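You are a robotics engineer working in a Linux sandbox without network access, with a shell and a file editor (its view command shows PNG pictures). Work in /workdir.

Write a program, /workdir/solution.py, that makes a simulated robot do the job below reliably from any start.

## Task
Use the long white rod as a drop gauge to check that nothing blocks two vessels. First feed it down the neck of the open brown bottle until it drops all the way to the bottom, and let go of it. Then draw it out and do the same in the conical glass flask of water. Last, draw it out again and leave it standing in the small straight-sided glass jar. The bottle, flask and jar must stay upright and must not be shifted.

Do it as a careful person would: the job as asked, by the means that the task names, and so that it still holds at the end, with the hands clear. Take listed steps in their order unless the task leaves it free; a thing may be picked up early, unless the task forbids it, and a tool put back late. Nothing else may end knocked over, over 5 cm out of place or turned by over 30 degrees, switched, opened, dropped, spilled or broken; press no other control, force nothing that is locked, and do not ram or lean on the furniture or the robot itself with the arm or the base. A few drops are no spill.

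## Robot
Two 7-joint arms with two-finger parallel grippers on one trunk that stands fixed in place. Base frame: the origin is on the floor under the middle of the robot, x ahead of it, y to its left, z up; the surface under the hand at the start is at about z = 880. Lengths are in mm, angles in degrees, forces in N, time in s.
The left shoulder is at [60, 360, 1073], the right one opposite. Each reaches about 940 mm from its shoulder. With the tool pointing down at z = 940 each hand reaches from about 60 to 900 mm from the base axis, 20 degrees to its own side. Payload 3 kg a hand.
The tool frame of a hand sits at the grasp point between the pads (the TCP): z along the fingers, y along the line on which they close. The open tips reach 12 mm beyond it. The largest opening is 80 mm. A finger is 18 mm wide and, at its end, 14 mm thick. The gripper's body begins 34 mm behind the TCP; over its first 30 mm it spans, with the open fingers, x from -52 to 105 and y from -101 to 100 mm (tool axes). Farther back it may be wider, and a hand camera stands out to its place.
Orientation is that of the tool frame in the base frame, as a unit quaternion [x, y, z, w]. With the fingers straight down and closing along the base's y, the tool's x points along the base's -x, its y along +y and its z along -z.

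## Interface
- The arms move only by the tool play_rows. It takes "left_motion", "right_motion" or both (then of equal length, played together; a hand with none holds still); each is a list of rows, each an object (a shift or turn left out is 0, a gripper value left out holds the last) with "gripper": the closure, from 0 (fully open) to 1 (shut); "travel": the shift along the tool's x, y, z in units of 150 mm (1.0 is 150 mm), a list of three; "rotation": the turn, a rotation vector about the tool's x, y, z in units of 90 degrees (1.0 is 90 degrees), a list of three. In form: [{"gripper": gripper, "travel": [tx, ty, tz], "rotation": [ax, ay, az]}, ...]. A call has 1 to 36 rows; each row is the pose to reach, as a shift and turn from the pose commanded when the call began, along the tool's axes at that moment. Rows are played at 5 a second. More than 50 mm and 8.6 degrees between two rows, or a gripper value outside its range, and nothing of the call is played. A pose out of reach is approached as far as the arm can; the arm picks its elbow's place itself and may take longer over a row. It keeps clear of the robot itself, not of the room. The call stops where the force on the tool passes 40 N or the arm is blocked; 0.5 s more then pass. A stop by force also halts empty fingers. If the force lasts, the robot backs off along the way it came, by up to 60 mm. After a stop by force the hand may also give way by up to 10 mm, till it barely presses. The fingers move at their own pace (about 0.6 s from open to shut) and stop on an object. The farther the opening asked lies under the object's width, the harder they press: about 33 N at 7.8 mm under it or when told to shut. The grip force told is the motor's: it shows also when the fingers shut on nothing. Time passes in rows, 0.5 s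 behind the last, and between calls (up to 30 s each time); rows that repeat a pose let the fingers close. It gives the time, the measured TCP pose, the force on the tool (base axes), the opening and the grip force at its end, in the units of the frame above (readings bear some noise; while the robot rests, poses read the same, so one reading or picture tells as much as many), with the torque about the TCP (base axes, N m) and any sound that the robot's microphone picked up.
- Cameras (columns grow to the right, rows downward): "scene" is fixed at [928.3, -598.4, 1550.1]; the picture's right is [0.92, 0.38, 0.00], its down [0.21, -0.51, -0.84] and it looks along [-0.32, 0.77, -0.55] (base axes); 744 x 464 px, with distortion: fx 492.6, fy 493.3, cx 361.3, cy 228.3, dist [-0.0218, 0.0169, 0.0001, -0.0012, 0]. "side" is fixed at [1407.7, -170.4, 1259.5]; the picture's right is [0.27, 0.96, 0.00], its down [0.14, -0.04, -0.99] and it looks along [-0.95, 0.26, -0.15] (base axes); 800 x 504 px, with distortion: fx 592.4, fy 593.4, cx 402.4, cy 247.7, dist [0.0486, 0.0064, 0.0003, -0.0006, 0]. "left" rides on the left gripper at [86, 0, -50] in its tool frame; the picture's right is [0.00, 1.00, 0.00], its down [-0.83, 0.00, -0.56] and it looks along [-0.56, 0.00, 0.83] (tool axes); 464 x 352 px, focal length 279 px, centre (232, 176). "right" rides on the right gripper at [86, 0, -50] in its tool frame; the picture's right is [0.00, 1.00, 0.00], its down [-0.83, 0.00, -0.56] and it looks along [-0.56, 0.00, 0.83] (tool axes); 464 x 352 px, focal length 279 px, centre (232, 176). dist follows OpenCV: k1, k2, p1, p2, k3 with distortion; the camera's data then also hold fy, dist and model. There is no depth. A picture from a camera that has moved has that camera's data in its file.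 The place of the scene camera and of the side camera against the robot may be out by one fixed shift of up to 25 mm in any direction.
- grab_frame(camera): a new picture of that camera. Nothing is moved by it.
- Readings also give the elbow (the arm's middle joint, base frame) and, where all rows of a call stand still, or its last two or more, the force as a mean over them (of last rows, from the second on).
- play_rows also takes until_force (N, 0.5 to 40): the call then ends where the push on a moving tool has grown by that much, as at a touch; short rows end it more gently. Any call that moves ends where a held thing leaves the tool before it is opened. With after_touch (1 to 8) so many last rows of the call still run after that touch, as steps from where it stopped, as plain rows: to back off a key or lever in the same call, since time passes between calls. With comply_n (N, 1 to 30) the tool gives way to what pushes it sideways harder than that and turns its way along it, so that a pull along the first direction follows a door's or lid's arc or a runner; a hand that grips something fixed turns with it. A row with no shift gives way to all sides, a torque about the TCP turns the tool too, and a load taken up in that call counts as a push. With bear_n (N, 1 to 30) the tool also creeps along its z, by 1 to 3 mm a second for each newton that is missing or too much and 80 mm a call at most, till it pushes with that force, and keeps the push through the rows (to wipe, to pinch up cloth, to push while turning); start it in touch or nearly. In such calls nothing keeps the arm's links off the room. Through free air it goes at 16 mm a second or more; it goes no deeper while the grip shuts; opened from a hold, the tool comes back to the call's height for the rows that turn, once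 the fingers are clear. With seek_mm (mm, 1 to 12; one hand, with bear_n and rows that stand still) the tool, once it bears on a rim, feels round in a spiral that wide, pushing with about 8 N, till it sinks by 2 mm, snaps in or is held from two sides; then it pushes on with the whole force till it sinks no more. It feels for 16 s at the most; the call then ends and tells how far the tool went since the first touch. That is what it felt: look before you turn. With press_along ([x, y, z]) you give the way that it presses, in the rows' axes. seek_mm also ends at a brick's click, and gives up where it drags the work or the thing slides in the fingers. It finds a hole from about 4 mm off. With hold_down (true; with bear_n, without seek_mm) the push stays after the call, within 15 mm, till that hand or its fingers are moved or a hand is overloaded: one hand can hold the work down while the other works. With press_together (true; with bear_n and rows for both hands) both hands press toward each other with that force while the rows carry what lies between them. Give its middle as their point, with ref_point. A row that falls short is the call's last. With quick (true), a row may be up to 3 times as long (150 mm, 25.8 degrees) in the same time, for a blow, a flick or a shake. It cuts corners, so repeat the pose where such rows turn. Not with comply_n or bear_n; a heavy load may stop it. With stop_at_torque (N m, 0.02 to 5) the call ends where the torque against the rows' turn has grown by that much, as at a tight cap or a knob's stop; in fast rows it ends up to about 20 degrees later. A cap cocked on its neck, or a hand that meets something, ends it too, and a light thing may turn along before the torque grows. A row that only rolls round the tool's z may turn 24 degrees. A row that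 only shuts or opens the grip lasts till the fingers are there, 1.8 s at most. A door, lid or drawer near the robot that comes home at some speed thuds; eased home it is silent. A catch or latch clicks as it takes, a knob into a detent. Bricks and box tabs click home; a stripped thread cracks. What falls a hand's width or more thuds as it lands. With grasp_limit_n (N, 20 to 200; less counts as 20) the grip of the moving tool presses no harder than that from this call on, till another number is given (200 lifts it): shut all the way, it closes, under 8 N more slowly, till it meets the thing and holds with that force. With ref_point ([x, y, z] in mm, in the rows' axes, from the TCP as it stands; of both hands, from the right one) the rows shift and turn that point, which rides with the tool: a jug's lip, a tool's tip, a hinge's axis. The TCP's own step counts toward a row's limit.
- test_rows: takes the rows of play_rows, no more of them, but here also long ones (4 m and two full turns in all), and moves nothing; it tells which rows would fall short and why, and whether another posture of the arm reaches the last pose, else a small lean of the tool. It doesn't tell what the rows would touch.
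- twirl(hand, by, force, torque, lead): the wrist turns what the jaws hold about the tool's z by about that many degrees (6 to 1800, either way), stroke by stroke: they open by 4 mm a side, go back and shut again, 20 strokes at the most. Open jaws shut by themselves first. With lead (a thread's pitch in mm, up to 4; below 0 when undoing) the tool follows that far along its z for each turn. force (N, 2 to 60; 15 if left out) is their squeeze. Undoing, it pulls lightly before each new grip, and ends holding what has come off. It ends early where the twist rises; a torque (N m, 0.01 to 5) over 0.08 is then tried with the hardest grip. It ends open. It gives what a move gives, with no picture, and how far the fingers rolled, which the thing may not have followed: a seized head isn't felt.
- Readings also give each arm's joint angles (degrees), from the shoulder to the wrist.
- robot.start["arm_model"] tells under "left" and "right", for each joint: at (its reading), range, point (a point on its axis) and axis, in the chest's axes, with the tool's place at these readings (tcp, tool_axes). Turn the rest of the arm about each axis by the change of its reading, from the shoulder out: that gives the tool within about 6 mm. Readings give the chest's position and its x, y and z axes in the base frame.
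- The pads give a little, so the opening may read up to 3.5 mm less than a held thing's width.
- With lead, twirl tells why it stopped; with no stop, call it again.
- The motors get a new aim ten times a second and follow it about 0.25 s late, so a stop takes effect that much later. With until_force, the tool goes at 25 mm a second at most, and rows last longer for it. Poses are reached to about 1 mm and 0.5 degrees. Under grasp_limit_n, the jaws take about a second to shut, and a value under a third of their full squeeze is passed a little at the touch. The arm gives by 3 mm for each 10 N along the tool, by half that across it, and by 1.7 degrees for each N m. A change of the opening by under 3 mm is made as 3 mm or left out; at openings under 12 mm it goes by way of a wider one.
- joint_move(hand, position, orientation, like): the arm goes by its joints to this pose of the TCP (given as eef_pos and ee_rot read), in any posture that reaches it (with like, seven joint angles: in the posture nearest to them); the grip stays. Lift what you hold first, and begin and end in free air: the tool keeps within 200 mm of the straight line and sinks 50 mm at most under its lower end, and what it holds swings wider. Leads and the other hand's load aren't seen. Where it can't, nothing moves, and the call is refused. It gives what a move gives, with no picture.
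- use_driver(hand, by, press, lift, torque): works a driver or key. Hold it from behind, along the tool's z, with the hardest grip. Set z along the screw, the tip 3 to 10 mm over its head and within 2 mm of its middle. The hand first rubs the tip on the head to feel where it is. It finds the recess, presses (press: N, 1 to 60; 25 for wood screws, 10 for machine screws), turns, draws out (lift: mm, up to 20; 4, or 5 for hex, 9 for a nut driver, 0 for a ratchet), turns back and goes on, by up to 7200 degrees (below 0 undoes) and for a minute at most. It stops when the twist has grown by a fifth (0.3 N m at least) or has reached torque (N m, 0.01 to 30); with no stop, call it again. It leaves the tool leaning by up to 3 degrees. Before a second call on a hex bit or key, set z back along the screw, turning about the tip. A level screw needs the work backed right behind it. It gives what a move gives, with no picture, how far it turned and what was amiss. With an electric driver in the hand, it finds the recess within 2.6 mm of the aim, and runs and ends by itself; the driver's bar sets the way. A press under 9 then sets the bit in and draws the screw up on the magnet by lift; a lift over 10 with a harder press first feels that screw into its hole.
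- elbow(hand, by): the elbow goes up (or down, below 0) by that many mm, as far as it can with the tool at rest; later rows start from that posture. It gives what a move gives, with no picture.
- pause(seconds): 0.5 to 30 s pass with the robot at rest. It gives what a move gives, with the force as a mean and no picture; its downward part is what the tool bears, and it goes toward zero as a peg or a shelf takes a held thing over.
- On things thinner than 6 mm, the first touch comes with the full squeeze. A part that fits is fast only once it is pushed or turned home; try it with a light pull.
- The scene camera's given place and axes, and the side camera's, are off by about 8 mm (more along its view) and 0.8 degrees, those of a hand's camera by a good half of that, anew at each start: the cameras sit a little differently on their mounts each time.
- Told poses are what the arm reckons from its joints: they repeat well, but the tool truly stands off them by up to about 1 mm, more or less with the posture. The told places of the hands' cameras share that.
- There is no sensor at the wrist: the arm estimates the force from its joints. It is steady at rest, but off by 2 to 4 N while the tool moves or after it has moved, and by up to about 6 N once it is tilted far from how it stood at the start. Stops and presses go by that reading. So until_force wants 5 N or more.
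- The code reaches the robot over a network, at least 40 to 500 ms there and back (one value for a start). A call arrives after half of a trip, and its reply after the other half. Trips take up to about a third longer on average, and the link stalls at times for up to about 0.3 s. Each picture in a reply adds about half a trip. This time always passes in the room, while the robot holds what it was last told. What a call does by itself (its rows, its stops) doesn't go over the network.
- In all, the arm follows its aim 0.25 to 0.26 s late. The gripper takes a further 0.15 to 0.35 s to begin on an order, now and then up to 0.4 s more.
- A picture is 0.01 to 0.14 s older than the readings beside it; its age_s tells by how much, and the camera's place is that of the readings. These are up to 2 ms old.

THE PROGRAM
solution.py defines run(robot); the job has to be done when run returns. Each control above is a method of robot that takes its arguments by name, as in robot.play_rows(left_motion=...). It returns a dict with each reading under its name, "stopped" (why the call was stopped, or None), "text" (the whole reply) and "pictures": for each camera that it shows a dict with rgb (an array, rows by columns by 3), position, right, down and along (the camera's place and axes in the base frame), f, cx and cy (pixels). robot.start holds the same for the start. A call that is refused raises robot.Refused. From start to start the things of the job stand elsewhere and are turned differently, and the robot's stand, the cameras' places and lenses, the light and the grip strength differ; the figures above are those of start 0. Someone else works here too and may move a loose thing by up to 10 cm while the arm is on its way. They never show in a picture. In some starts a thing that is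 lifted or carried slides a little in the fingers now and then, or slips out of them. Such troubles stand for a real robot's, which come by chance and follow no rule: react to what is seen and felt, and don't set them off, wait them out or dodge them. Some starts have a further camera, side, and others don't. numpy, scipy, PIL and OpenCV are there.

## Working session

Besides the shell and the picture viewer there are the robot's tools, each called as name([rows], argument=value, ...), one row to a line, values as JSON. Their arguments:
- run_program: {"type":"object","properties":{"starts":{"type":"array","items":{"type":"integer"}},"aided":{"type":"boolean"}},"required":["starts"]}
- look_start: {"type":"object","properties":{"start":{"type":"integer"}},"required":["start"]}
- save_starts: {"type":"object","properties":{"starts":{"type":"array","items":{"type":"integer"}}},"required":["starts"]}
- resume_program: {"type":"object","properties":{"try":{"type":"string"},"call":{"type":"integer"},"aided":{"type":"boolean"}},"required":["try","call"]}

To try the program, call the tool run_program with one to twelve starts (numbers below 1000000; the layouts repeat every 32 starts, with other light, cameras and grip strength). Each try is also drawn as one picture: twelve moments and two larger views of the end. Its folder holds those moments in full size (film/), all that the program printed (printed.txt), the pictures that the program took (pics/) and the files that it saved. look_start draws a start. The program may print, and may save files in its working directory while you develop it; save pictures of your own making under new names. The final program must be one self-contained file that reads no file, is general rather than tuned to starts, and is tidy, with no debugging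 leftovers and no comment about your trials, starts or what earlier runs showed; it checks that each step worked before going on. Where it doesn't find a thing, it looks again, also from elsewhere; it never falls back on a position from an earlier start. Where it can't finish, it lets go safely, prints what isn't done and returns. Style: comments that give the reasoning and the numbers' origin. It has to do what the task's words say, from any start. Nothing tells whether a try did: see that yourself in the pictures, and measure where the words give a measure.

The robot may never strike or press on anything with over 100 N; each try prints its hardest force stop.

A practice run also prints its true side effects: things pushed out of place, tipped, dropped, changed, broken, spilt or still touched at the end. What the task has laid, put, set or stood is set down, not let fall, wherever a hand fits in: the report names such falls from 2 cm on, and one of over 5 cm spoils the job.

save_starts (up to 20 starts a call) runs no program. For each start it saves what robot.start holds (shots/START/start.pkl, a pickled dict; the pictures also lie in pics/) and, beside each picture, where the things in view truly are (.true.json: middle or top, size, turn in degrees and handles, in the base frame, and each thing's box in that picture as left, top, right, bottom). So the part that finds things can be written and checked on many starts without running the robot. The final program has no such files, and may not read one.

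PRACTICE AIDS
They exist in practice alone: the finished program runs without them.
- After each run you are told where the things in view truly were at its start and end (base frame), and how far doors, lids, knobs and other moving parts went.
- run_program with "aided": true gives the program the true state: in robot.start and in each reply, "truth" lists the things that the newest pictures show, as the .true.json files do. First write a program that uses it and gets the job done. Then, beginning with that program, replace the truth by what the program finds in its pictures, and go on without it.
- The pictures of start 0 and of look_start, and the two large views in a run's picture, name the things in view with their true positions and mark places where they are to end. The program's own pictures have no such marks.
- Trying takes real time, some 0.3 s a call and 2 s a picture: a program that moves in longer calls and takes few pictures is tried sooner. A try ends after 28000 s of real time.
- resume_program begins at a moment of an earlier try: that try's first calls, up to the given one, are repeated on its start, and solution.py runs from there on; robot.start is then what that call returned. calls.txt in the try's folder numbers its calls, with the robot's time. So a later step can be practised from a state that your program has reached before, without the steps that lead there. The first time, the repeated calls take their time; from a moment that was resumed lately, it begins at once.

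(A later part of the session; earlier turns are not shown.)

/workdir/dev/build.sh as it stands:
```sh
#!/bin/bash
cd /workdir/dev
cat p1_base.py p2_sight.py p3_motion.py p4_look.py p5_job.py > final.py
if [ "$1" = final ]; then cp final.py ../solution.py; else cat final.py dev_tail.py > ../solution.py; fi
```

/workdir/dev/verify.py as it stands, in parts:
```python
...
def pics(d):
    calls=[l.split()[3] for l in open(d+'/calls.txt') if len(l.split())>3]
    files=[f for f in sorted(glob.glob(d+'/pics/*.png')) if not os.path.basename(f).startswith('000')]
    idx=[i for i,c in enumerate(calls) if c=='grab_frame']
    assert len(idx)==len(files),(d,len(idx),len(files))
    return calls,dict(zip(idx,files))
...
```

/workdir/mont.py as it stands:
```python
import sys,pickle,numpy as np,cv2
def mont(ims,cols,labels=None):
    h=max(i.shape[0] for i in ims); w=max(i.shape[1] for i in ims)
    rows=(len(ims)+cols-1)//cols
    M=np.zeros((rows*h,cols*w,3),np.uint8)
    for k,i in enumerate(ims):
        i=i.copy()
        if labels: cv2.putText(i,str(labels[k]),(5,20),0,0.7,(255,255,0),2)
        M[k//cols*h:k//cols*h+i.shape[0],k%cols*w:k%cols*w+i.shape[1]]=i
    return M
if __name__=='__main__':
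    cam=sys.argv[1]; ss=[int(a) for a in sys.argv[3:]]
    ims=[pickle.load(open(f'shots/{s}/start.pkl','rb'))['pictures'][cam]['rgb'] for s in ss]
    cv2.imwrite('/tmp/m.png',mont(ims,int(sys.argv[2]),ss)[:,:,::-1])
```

View /tmp/v1.png

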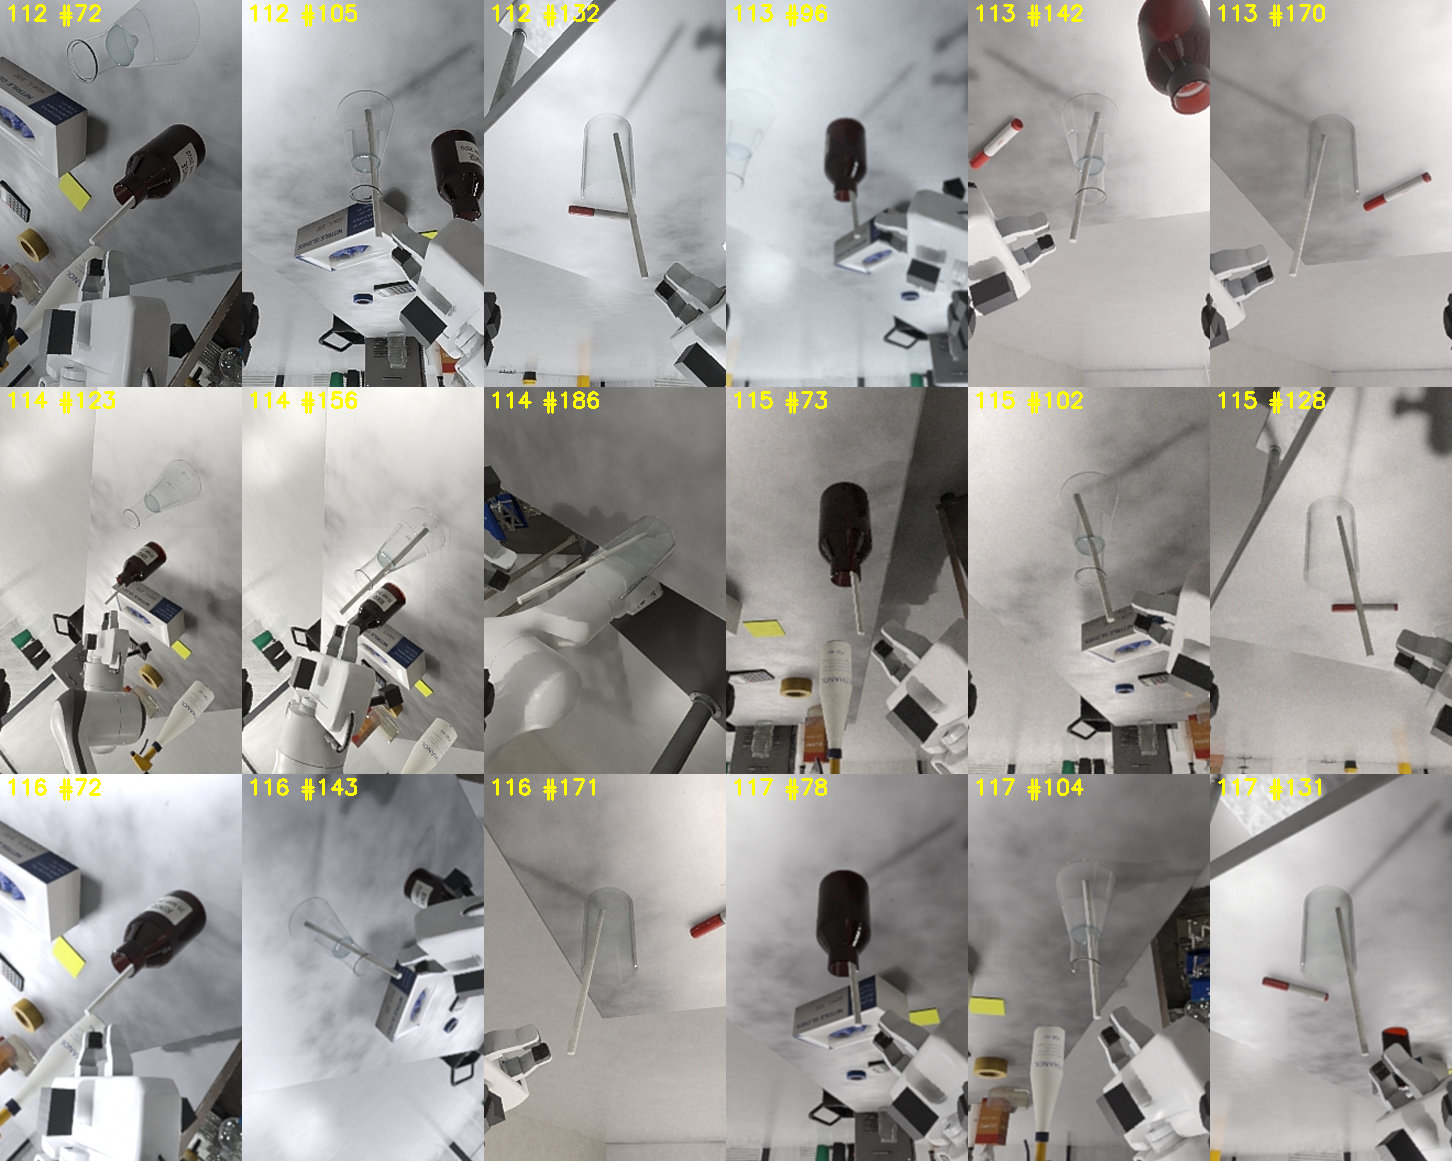

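View /tmp/v2.png

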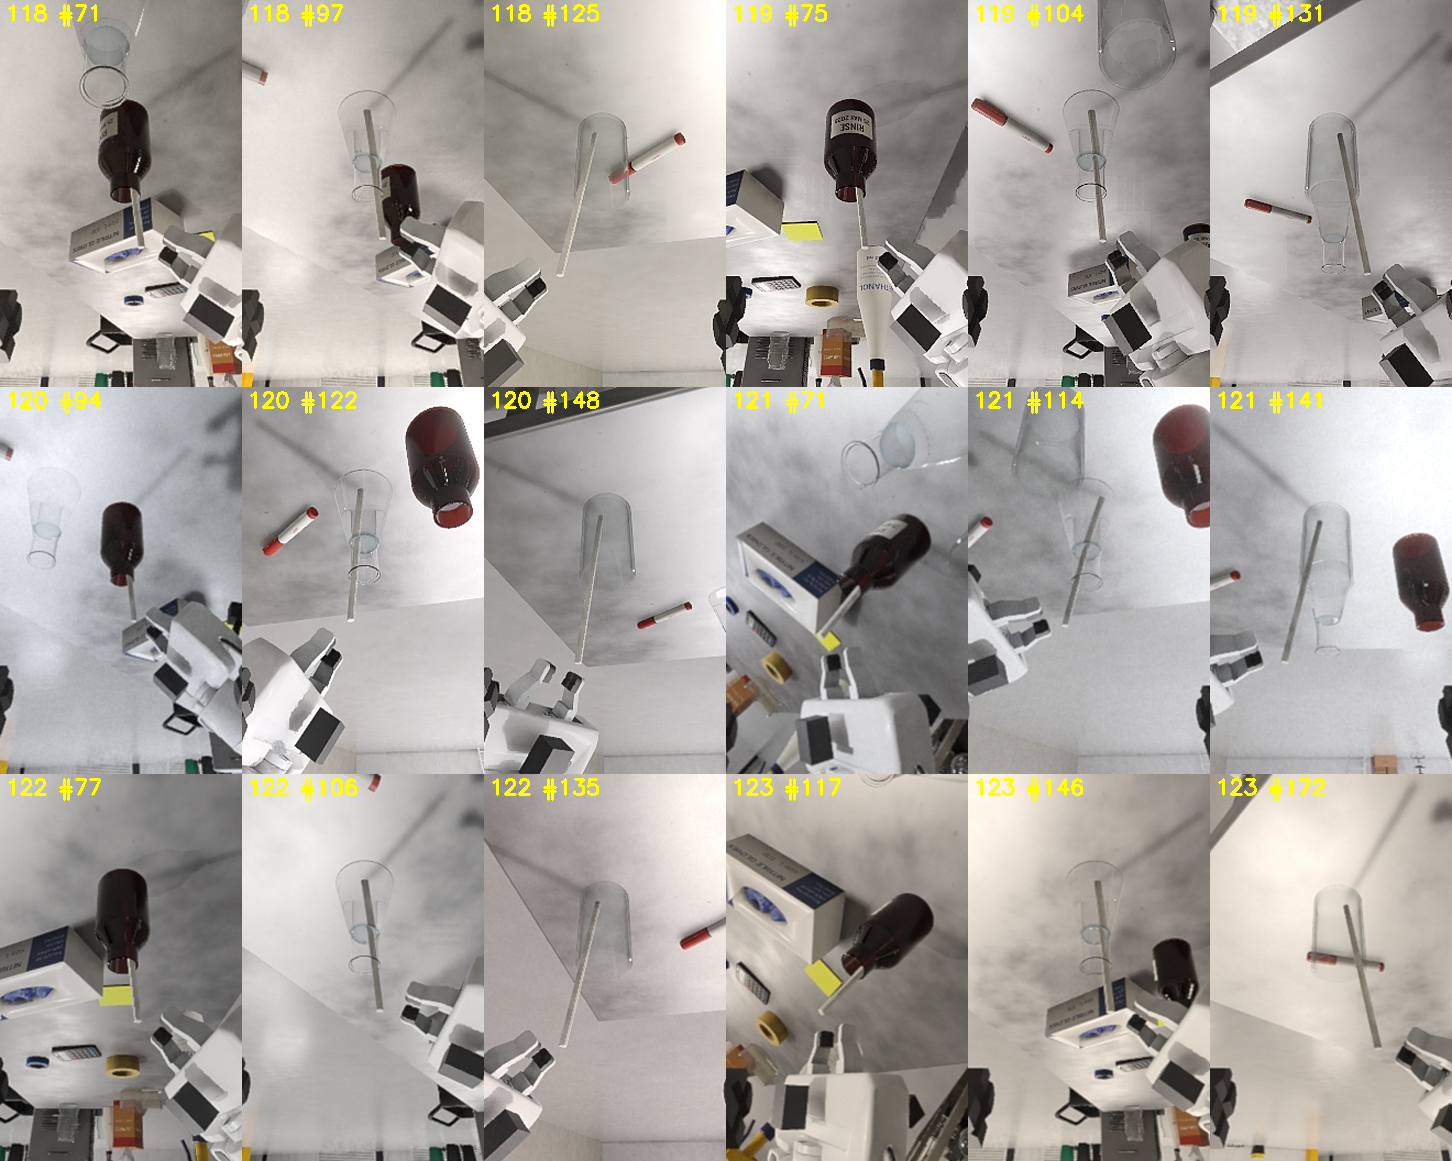

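View /workdir/runs/021_start116/film.png

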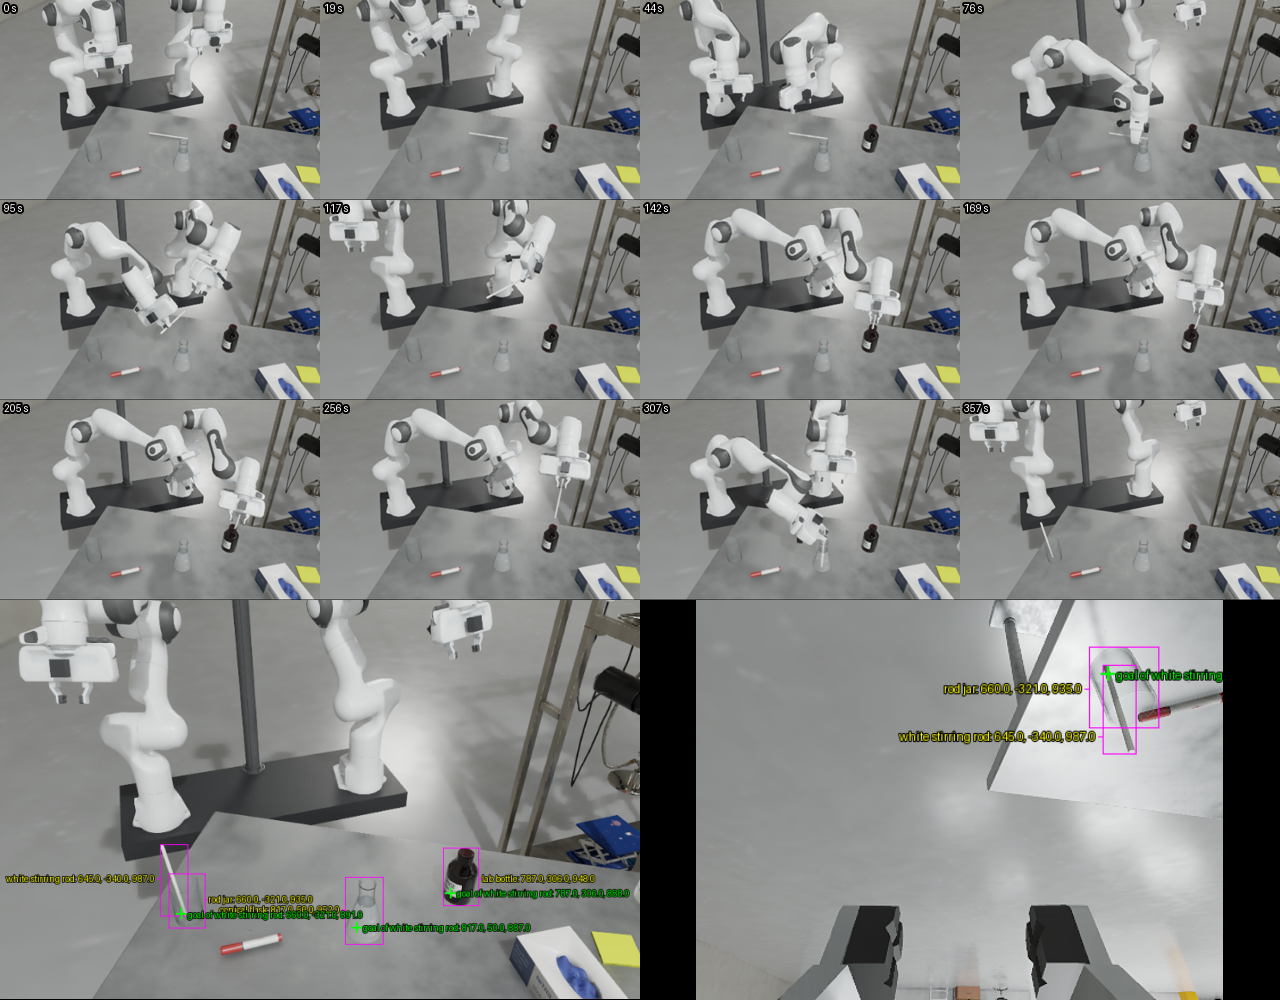

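run_program(starts=[124,125,126,127,128,129,130,131,146,141,178,153], aided=false)

```text
start 124: the program ran to its end; ended at 256 s after 132 calls; force stops 0; side effects: none; picture: runs/022_start124/film.png
truly, at the start (base frame, mm): white stirring rod middle [570.0, 53.0, 884.0], turned -30.0 degrees; lab bottle middle [697.0, 204.0, 948.0], turned -64.0 degrees; conical flask middle [825.0, -172.0, 952.0], turned 54.0 degrees; rod jar middle [450.0, -44.0, 935.0], turned -64.0 degrees; marker pen middle [734.0, -203.0, 889.0], turned -90.0 degrees
truly, at the end (base frame, mm): white stirring rod middle [432.0, -62.0, 987.0], turned 99.0 degrees; lab bottle middle [697.0, 204.0, 948.0], turned -64.0 degrees; conical flask middle [825.0, -172.0, 952.0], turned 54.0 degrees; rod jar middle [450.0, -44.0, 935.0], turned -64.0 degrees
The rod went down to the bottom of the bottle and stands there.
The rod went down to the bottom of the flask and stands there.
The rod went down to the bottom of the jar and stands there.

start 125: the program ran to its end; ended at 297 s after 135 calls; force stops 0; side effects: none; picture: runs/022_start125/film.png
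truly, at the start (base frame, mm): white stirring rod middle [620.0, 103.0, 884.0], turned -30.0 degrees; lab bottle middle [760.0, 94.0, 948.0], turned 134.0 degrees; conical flask middle [512.0, -78.0, 952.0], turned -52.0 degrees; rod jar middle [646.0, -111.0, 935.0], turned 116.0 degrees
truly, at the end (base frame, mm): white stirring rod middle [631.0, -92.0, 988.0], turned -73.0 degrees; lab bottle middle [760.0, 94.0, 948.0], turned 134.0 degrees; conical flask middle [512.0, -78.0, 952.0], turned -52.0 degrees; rod jar middle [646.0, -111.0, 935.0], turned 116.0 degrees
The rod went down to the bottom of the bottle and stands there.
The rod went down to the bottom of the flask and stands there.
The rod went down to the bottom of the jar and stands there.

start 126: the program ran to its end; ended at 276 s after 136 calls; force stops 0; side effects: none; picture: runs/022_start126/film.png
truly, at the start (base frame, mm): white stirring rod middle [620.0, 53.0, 884.0], turned -30.0 degrees; lab bottle middle [810.0, 76.0, 948.0], turned -91.0 degrees; conical flask middle [790.0, -70.0, 952.0], turned 96.0 degrees; rod jar middle [425.0, -189.0, 935.0], turned -18.0 degrees
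truly, at the end (base frame, mm): white stirring rod middle [425.0, -164.0, 987.0], turned -50.0 degrees; lab bottle middle [810.0, 76.0, 948.0], turned -91.0 degrees; conical flask middle [790.0, -70.0, 952.0], turned 96.0 degrees; rod jar middle [425.0, -189.0, 935.0], turned -18.0 degrees
The rod went down to the bottom of the bottle and stands there.
The rod went down to the bottom of the flask and stands there.
The rod went down to the bottom of the jar and stands there.

start 127: the program ran to its end; ended at 251 s after 128 calls; force stops 0; side effects: none; picture: runs/022_start127/film.png
truly, at the start (base frame, mm): white stirring rod middle [620.0, 103.0, 884.0], turned -30.0 degrees; lab bottle middle [591.0, 266.0, 948.0], turned -81.0 degrees; conical flask middle [881.0, -44.0, 952.0], turned -71.0 degrees; rod jar middle [495.0, -106.0, 935.0], turned -98.0 degrees; marker pen middle [784.0, -153.0, 889.0], turned -90.0 degrees
truly, at the end (base frame, mm): white stirring rod middle [488.0, -130.0, 988.0], turned -65.0 degrees; lab bottle middle [591.0, 266.0, 948.0], turned -81.0 degrees; conical flask middle [881.0, -44.0, 952.0], turned -71.0 degrees; rod jar middle [495.0, -106.0, 935.0], turned -98.0 degrees
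The rod went down to the bottom of the bottle and stands there.
The rod went down to the bottom of the flask and stands there.
The rod went down to the bottom of the jar and stands there.

start 128: the program ran to its end; ended at 297 s after 148 calls; force stops 0; side effects: none; picture: runs/022_start128/film.png
truly, at the start (base frame, mm): white stirring rod middle [670.0, 103.0, 884.0], turned -30.0 degrees; lab bottle middle [730.0, 310.0, 948.0], turned -31.0 degrees; conical flask middle [905.0, -135.0, 952.0], turned 97.0 degrees; rod jar middle [494.0, 37.0, 935.0], turned 158.0 degrees; marker pen middle [834.0, -153.0, 889.0], turned -90.0 degrees
truly, at the end (base frame, mm): white stirring rod middle [487.0, 14.0, 988.0], turned 44.0 degrees; lab bottle middle [730.0, 310.0, 948.0], turned -31.0 degrees; conical flask middle [905.0, -135.0, 952.0], turned 97.0 degrees; rod jar middle [494.0, 37.0, 935.0], turned 158.0 degrees
The rod went down to the bottom of the bottle and stands there.
The rod went down to the bottom of the flask and stands there.
The rod went down to the bottom of the jar and stands there.

start 129: the program ran to its end; ended at 311 s after 140 calls; force stops 0; side effects: none; picture: runs/022_start129/film.png
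truly, at the start (base frame, mm): white stirring rod middle [620.0, 103.0, 884.0], turned -30.0 degrees; lab bottle middle [880.0, 259.0, 948.0], turned -120.0 degrees; conical flask middle [780.0, -4.0, 952.0], turned 40.0 degrees; rod jar middle [510.0, 34.0, 935.0], turned 91.0 degrees
truly, at the end (base frame, mm): white stirring rod middle [503.0, 11.0, 987.0], turned -99.0 degrees; lab bottle middle [880.0, 259.0, 948.0], turned -120.0 degrees; conical flask middle [780.0, -4.0, 952.0], turned 40.0 degrees; rod jar middle [510.0, 34.0, 935.0], turned 91.0 degrees
The rod went down to the bottom of the bottle and stands there.
The rod went down to the bottom of the flask and stands there.
The rod went down to the bottom of the jar and stands there.

start 130: the program ran to its end; ended at 304 s after 155 calls; force stops 0; side effects: none; picture: runs/022_start130/film.png
truly, at the start (base frame, mm): white stirring rod middle [620.0, 53.0, 884.0], turned -30.0 degrees; lab bottle middle [813.0, 258.0, 948.0], turned -167.0 degrees; conical flask middle [640.0, 221.0, 952.0], turned -38.0 degrees; rod jar middle [657.0, -191.0, 935.0], turned 61.0 degrees; marker pen middle [784.0, -203.0, 889.0], turned -90.0 degrees
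truly, at the end (base frame, mm): white stirring rod middle [645.0, -170.0, 988.0], turned 158.0 degrees; lab bottle middle [813.0, 258.0, 948.0], turned -167.0 degrees; conical flask middle [640.0, 221.0, 952.0], turned -38.0 degrees; rod jar middle [657.0, -191.0, 935.0], turned 61.0 degrees
Setback: the rod slipped out of the fingers.
The rod went down to the bottom of the bottle and stands there.
The rod went down to the bottom of the flask and stands there.
The rod went down to the bottom of the jar and stands there.

start 131: the program ran to its end; ended at 263 s after 137 calls; force stops 0; side effects: none; picture: runs/022_start131/film.png
truly, at the start (base frame, mm): white stirring rod middle [620.0, 53.0, 884.0], turned -30.0 degrees; lab bottle middle [886.0, 270.0, 948.0], turned -45.0 degrees; conical flask middle [868.0, -6.0, 952.0], turned 8.0 degrees; rod jar middle [669.0, -200.0, 935.0], turned 177.0 degrees; marker pen middle [784.0, -203.0, 889.0], turned -90.0 degrees
truly, at the end (base frame, mm): white stirring rod middle [663.0, -176.0, 988.0], turned -10.0 degrees; lab bottle middle [886.0, 270.0, 948.0], turned -45.0 degrees; conical flask middle [868.0, -6.0, 952.0], turned 8.0 degrees; rod jar middle [669.0, -200.0, 935.0], turned 177.0 degrees
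truly, parts that move: yellow spray bottle trigger turns from 0 (shut) to 20 (open) degrees: -0 at the start, -0 to -0 on the way, -0 at the end
The rod went down to the bottom of the bottle and stands there.
The rod went down to the bottom of the flask and stands there.
The rod went down to the bottom of the jar and stands there.

start 146: the program ran to its end; ended at 357 s after 181 calls; force stops 0; side effects: none; picture: runs/022_start146/film.png
truly, at the start (base frame, mm): white stirring rod middle [365.0, 512.0, 884.0], turned 15.0 degrees; lab bottle middle [614.0, 865.0, 948.0], turned 34.0 degrees; conical flask middle [687.0, 623.0, 952.0], turned 2.0 degrees; rod jar middle [308.0, 313.0, 935.0], turned -49.0 degrees
truly, at the end (base frame, mm): white stirring rod middle [313.0, 337.0, 988.0], turned -158.0 degrees; lab bottle middle [614.0, 865.0, 948.0], turned 34.0 degrees; conical flask middle [687.0, 623.0, 952.0], turned 2.0 degrees; rod jar middle [308.0, 313.0, 935.0], turned -49.0 degrees
Setback: the rod slipped out of the fingers.
The rod went down to the bottom of the bottle and stands there.
The rod went down to the bottom of the flask and stands there.
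The rod went down to the bottom of the jar and stands there.

start 141: the program ran to its end; ended at 249 s after 131 calls; force stops 0; side effects: none; picture: runs/022_start141/film.png
truly, at the start (base frame, mm): white stirring rod middle [620.0, 53.0, 884.0], turned -30.0 degrees; lab bottle middle [713.0, 241.0, 948.0], turned -38.0 degrees; conical flask middle [604.0, -146.0, 952.0], turned 180.0 degrees; rod jar middle [493.0, -160.0, 935.0], turned 123.0 degrees
truly, at the end (base frame, mm): white stirring rod middle [483.0, -138.0, 988.0], turned -29.0 degrees; lab bottle middle [713.0, 241.0, 948.0], turned -38.0 degrees; conical flask middle [604.0, -146.0, 952.0], turned 180.0 degrees; rod jar middle [493.0, -160.0, 935.0], turned 123.0 degrees
The rod went down to the bottom of the bottle and stands there.
The rod went down to the bottom of the flask and stands there.
The rod went down to the bottom of the jar and stands there.

start 178: the program ran to its end; ended at 724 s after 311 calls; force stops 0; side effects: none; picture: runs/022_start178/film.png
truly, at the start (base frame, mm): white stirring rod middle [365.0, 512.0, 884.0], turned 15.0 degrees; lab bottle middle [614.0, 865.0, 948.0], turned 34.0 degrees; conical flask middle [687.0, 623.0, 952.0], turned 2.0 degrees; rod jar middle [308.0, 313.0, 935.0], turned -49.0 degrees
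truly, at the end (base frame, mm): white stirring rod middle [312.0, 337.0, 988.0], turned -173.0 degrees; lab bottle middle [614.0, 865.0, 948.0], turned 34.0 degrees; conical flask middle [687.0, 623.0, 952.0], turned 2.0 degrees; rod jar middle [308.0, 313.0, 935.0], turned -49.0 degrees
Setback: the rod is no longer where it lay.
Setback: the rod slipped out of the fingers.
Setback: the rod slipped out of the fingers.
Setback: the rod slipped out of the fingers.
Setback: the rod slipped out of the fingers.
Setback: the rod slipped out of the fingers.
Setback: the rod is not seen in the bottle.
The rod went down to the bottom of the bottle and stands there.
The rod went down to the bottom of the flask and stands there.
The rod went down to the bottom of the jar and stands there.

start 153: the program ran to its end; ended at 316 s after 145 calls; force stops 0; side effects: none; picture: runs/022_start153/film.png
truly, at the start (base frame, mm): white stirring rod middle [670.0, 3.0, 884.0], turned -30.0 degrees; lab bottle middle [924.0, 99.0, 948.0], turned 41.0 degrees; conical flask middle [918.0, -53.0, 952.0], turned 8.0 degrees; rod jar middle [804.0, 11.0, 935.0], turned -122.0 degrees; marker pen middle [834.0, -253.0, 889.0], turned -90.0 degrees
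truly, at the end (base frame, mm): white stirring rod middle [790.0, -11.0, 988.0], turned -24.0 degrees; lab bottle middle [924.0, 99.0, 948.0], turned 41.0 degrees; conical flask middle [918.0, -53.0, 952.0], turned 8.0 degrees; rod jar middle [804.0, 11.0, 935.0], turned -122.0 degrees
The rod went down to the bottom of the bottle and stands there.
The rod went down to the bottom of the flask and stands there.
The rod went down to the bottom of the jar and stands there.
```

```bash
cd /workdir/dev; python3 verify.py /tmp/v1.png ../runs/022_start12[4-9]; python3 verify.py /tmp/v2.png ../runs/022_start13[01] ../runs/022_start14[16] ../runs/022_start178 ../runs/022_start153; awk '{printf "%s:%s:%s ", $1,$2,substr($4,1,1)} END{print ""}' ../runs/022_start178/calls.txt
```

```text
022_start124 [74, 101, 127]
022_start125 [74, 102, 129]
022_start126 [74, 104, 131]
022_start127 [73, 99, 125]
022_start128 [72, 116, 145]
022_start129 [80, 109, 136]
022_start130 [92, 123, 149]
022_start131 [77, 106, 133]
022_start141 [74, 100, 127]
022_start146 [110, 143, 177]
022_start178 [237, 277, 307]
022_start153 [71, 115, 142]
1:1.7:j 2:2.0:g 3:5.0:j 4:5.4:g 5:7.9:j 6:8.3:g 7:10.5:j 8:10.9:g 9:12.8:j 10:13.2:g 11:15.6:j 12:15.9:g 13:18.1:j 14:18.4:g 15:21.2:j 16:21.6:g 17:23.9:j 18:24.3:g 19:26.8:j 20:27.1:g 21:29.6:j 22:30.0:g 23:32.5:j 24:34.8:j 25:35.1:g 26:39.8:j 27:40.1:g 28:43.7:j 29:44.0:g 30:48.0:j 31:48.4:g 32:51.1:j 33:53.5:j 34:53.9:g 35:56.8:j 36:57.2:g 37:60.3:j 38:63.1:j 39:63.4:g 40:66.4:j 41:66.8:g 42:69.9:j 43:70.3:g 44:73.4:j 45:73.7:g 46:76.4:j 47:76.8:g 48:80.1:j 49:80.4:g 50:84.3:j 51:84.7:g 52:87.1:j 53:87.5:g 54:90.6:j 55:91.0:g 56:93.9:j 57:94.3:g 58:96.2:j 59:96.5:g 60:100.6:j 61:103.6:j 62:104.0:g 63:108.5:j 64:108.8:g 65:114.1:j 66:114.4:g 67:119.4:j 68:119.8:g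 69:124.8:j 70:125.2:g 71:129.6:j 72:130.0:g 73:134.9:j 74:135.3:g 75:138.5:j 76:138.9:g 77:142.0:p 78:145.0:j 79:147.8:j 80:154.6:j 81:160.3:p 82:160.6:g 83:163.5:j 84:166.7:j 85:168.8:j 86:169.2:g 87:171.7:j 88:174.5:p 89:174.9:g 90:178.0:j 91:178.4:g 92:181.0:j 93:181.3:g 94:184.4:p 95:187.4:j 96:190.3:j 97:192.2:j 98:197.7:p 99:198.1:g 100:201.8:p 101:204.7:p 102:205.9:p 103:208.4:p 104:210.5:p 105:214.2:j 106:217.4:j 107:219.9:p 108:220.2:g 109:224.9:j 110:225.3:g 111:227.7:j 112:228.1:g 113:231.1:j 114:231.4:g 115:234.5:p 116:239.3:j 117:245.0:p 118:245.4:g 119:249.0:p 120:252.1:p 121:253.3:p 122:255.8:p 123:258.3:p 124:261.2:j 125:264.9:j 126:267.5:p 127:267.9:g 128:271.9:j 129:272.2:g 130:275.5:j 131:275.8:g 132:278.8:j 133:279.2:g 134:282.4:p 135:285.3:j 136:290.8:p 137:291.2:g 138:294.9:p 139:297.5:p 140:298.8:p 141:301.1:p 142:303.8:p 143:307.4:j 144:309.8:j 145:312.3:p 146:312.7:g 147:316.6:j 148:316.9:g 149:320.4:j 150:320.8:g 151:328.2:j 152:328.6:g 153:331.6:p 154:338.3:j 155:344.0:p 156:344.3:g 157:348.0:p 158:351.0:p 159:352.3:p 160:354.8:p 161:356.5:p 162:359.2:j 163:362.8:j 164:365.4:p 165:365.8:g 166:369.5:j 167:369.8:g 168:373.9:j 169:374.2:g 170:377.1:j 171:377.5:g 172:380.5:p 173:387.2:j 174:392.8:p 175:393.2:g 176:396.9:p 177:399.8:p 178:401.1:p 179:403.4:p 180:405.8:p 181:408.4:j 182:411.3:j 183:413.8:p 184:414.2:g 185:417.7:j 186:418.1:g 187:421.9:j 188:422.3:g 189:426.4:j 190:426.8:g 191:430.0:p 192:431.9:j 193:437.3:p 194:437.7:g 195:441.4:p 196:444.5:p 197:445.7:p 198:448.0:p 199:451.7:p 200:455.7:j 201:458.8:j 202:461.0:j 203:461.3:g 204:461.9:g 205:465.4:p 206:468.3:j 207:471.6:p 208:474.1:p 209:476.3:p 210:478.2:p 211:482.9:j 212:486.4:j 213:491.6:j 214:493.9:p 215:494.2:g 216:494.8:g 217:497.5:p 218:504.0:j 219:507.3:p 220:509.5:p 221:511.8:p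 222:513.9:p 223:516.6:j 224:519.3:j 225:521.8:j 226:524.0:j 227:527.7:j 228:530.1:p 229:530.5:g 230:531.1:g 231:537.8:p 232:545.9:p 233:547.2:p 234:548.9:p 235:551.2:p 236:553.2:p 237:553.5:g 238:554.1:g 239:556.2:p 240:558.1:p 241:560.6:j 242:564.1:j 243:566.9:j 244:569.6:p 245:570.0:g 246:574.8:j 247:575.2:g 248:579.0:p 249:581.1:j 250:583.4:j 251:585.6:j 252:585.9:g 253:586.5:g 254:589.8:p 255:592.1:p 256:594.2:p 257:597.5:p 258:597.8:g 259:598.4:g 260:602.1:p 261:605.2:j 262:607.3:j 263:609.3:j 264:612.6:j 265:615.7:j 266:616.0:g 267:616.6:g 268:617.9:p 269:618.3:g 270:618.9:g 271:626.0:p 272:633.7:p 273:635.0:p 274:636.5:p 275:638.7:p 276:640.6:p 277:641.0:g 278:641.5:g 279:644.4:p 280:646.7:j 281:649.8:j 282:652.4:j 283:655.4:j 284:657.5:j 285:657.9:g 286:658.5:g 287:661.9:p 288:664.2:p 289:666.5:p 290:669.9:p 291:670.3:g 292:670.8:g 293:674.9:p 294:677.6:j 295:680.5:j 296:683.1:j 297:687.0:j 298:690.0:j 299:690.4:g 300:691.0:g 301:696.5:p 302:704.2:p 303:705.5:p 304:707.8:p 305:710.0:p 306:711.9:p 307:712.3:g 308:712.8:g 309:717.9:j 310:721.0:j 311:724.0:j 
```

View /workdir/runs/022_start178/film.png

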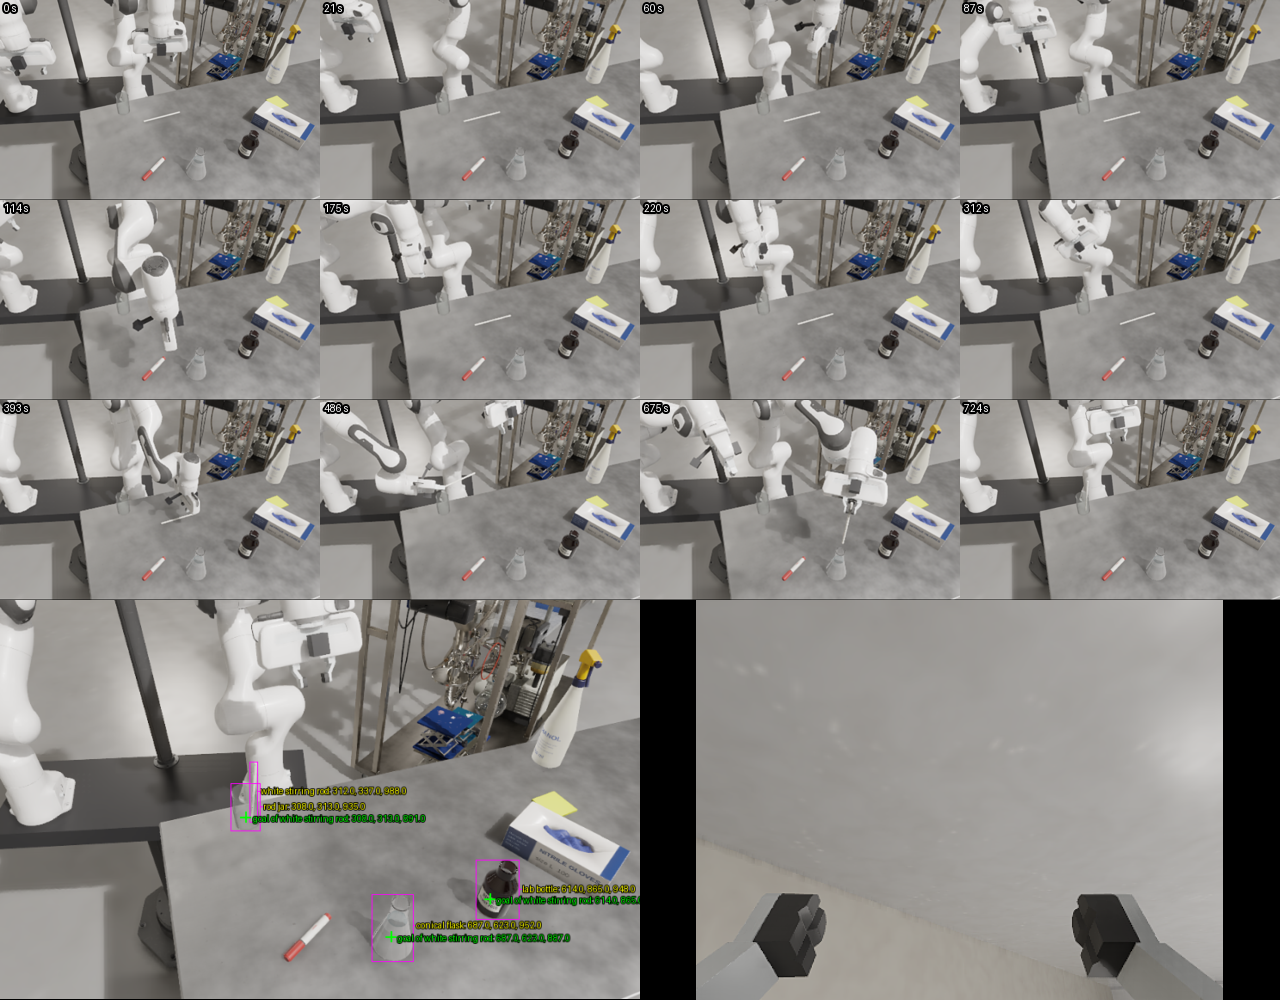

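View /tmp/v1.png

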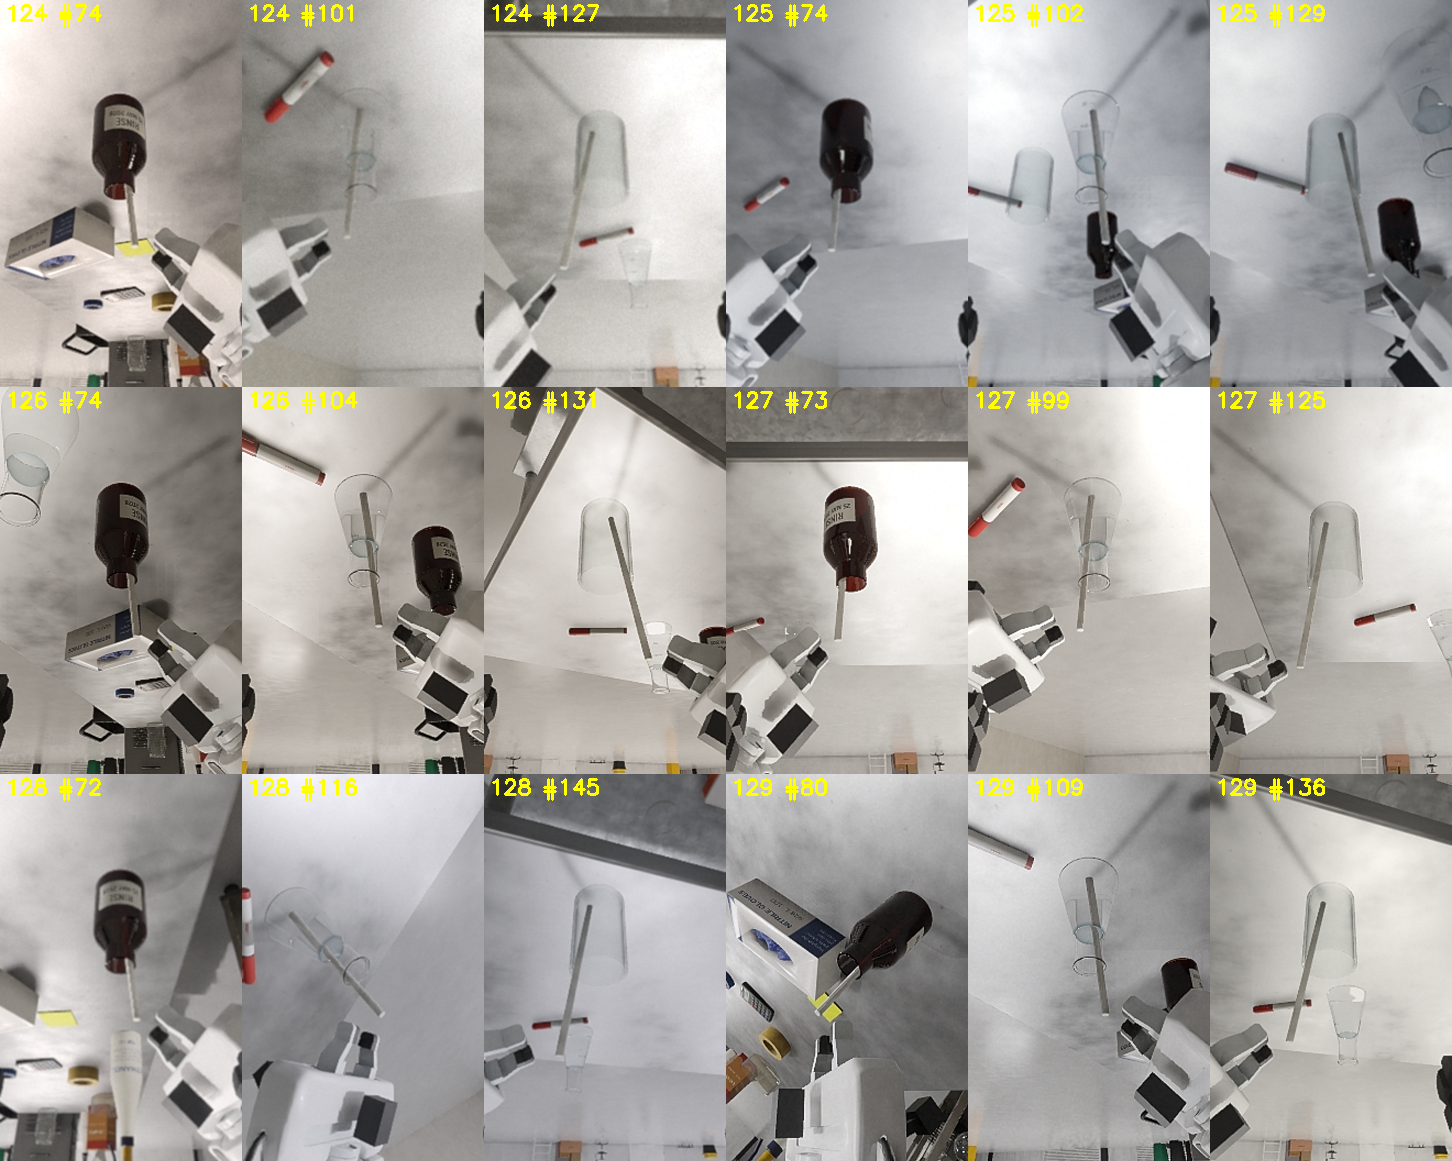

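View /tmp/v2.png

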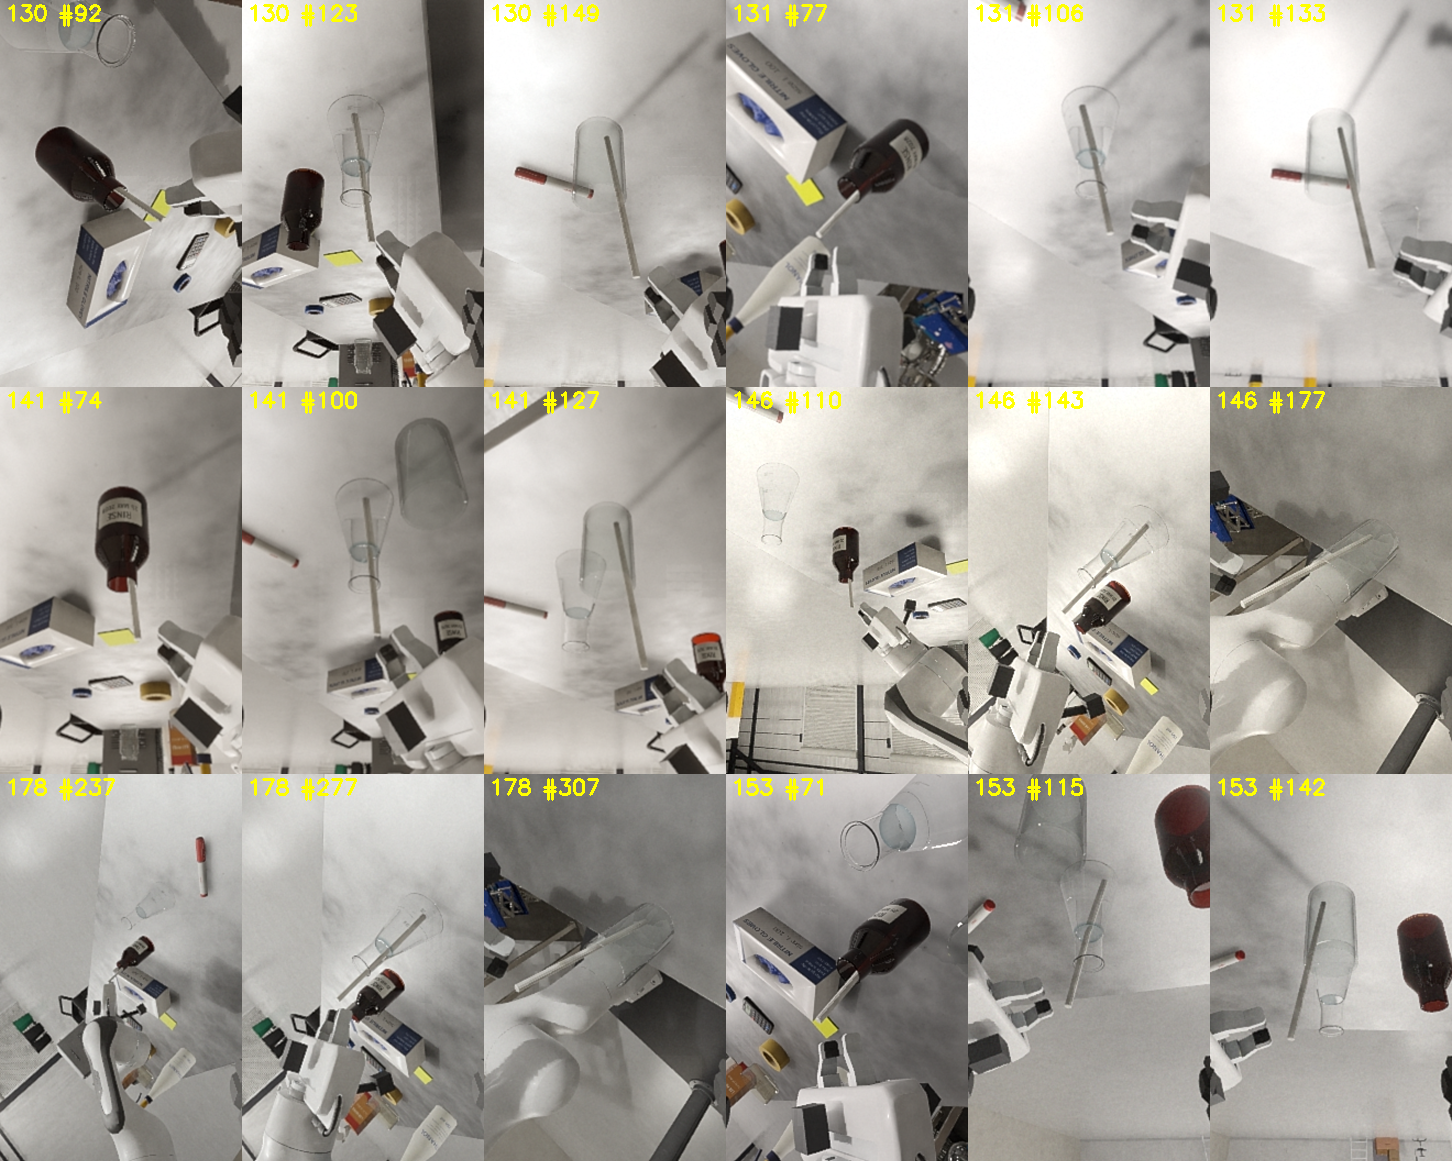

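```bash
cd /workdir/dev; python3 - <<'E'
import sys; sys.path[:0]=['/workdir','/workdir/dev']
from verify import *
d='/workdir/runs/022_start178'; calls,files=pics(d)
ns=[99,118,137,156,175,194,229,237,238,245,247,253]
ims=[cv2.imread(files[n-1])[:,:,::-1] for n in ns]
cv2.imwrite('/tmp/v3.png',mont(ims,4,ns)[:,:,::-1])
E
cp /workdir/solution.py /workdir/dev/final_v1.py; ./build.sh
```

```text
(no output)
```

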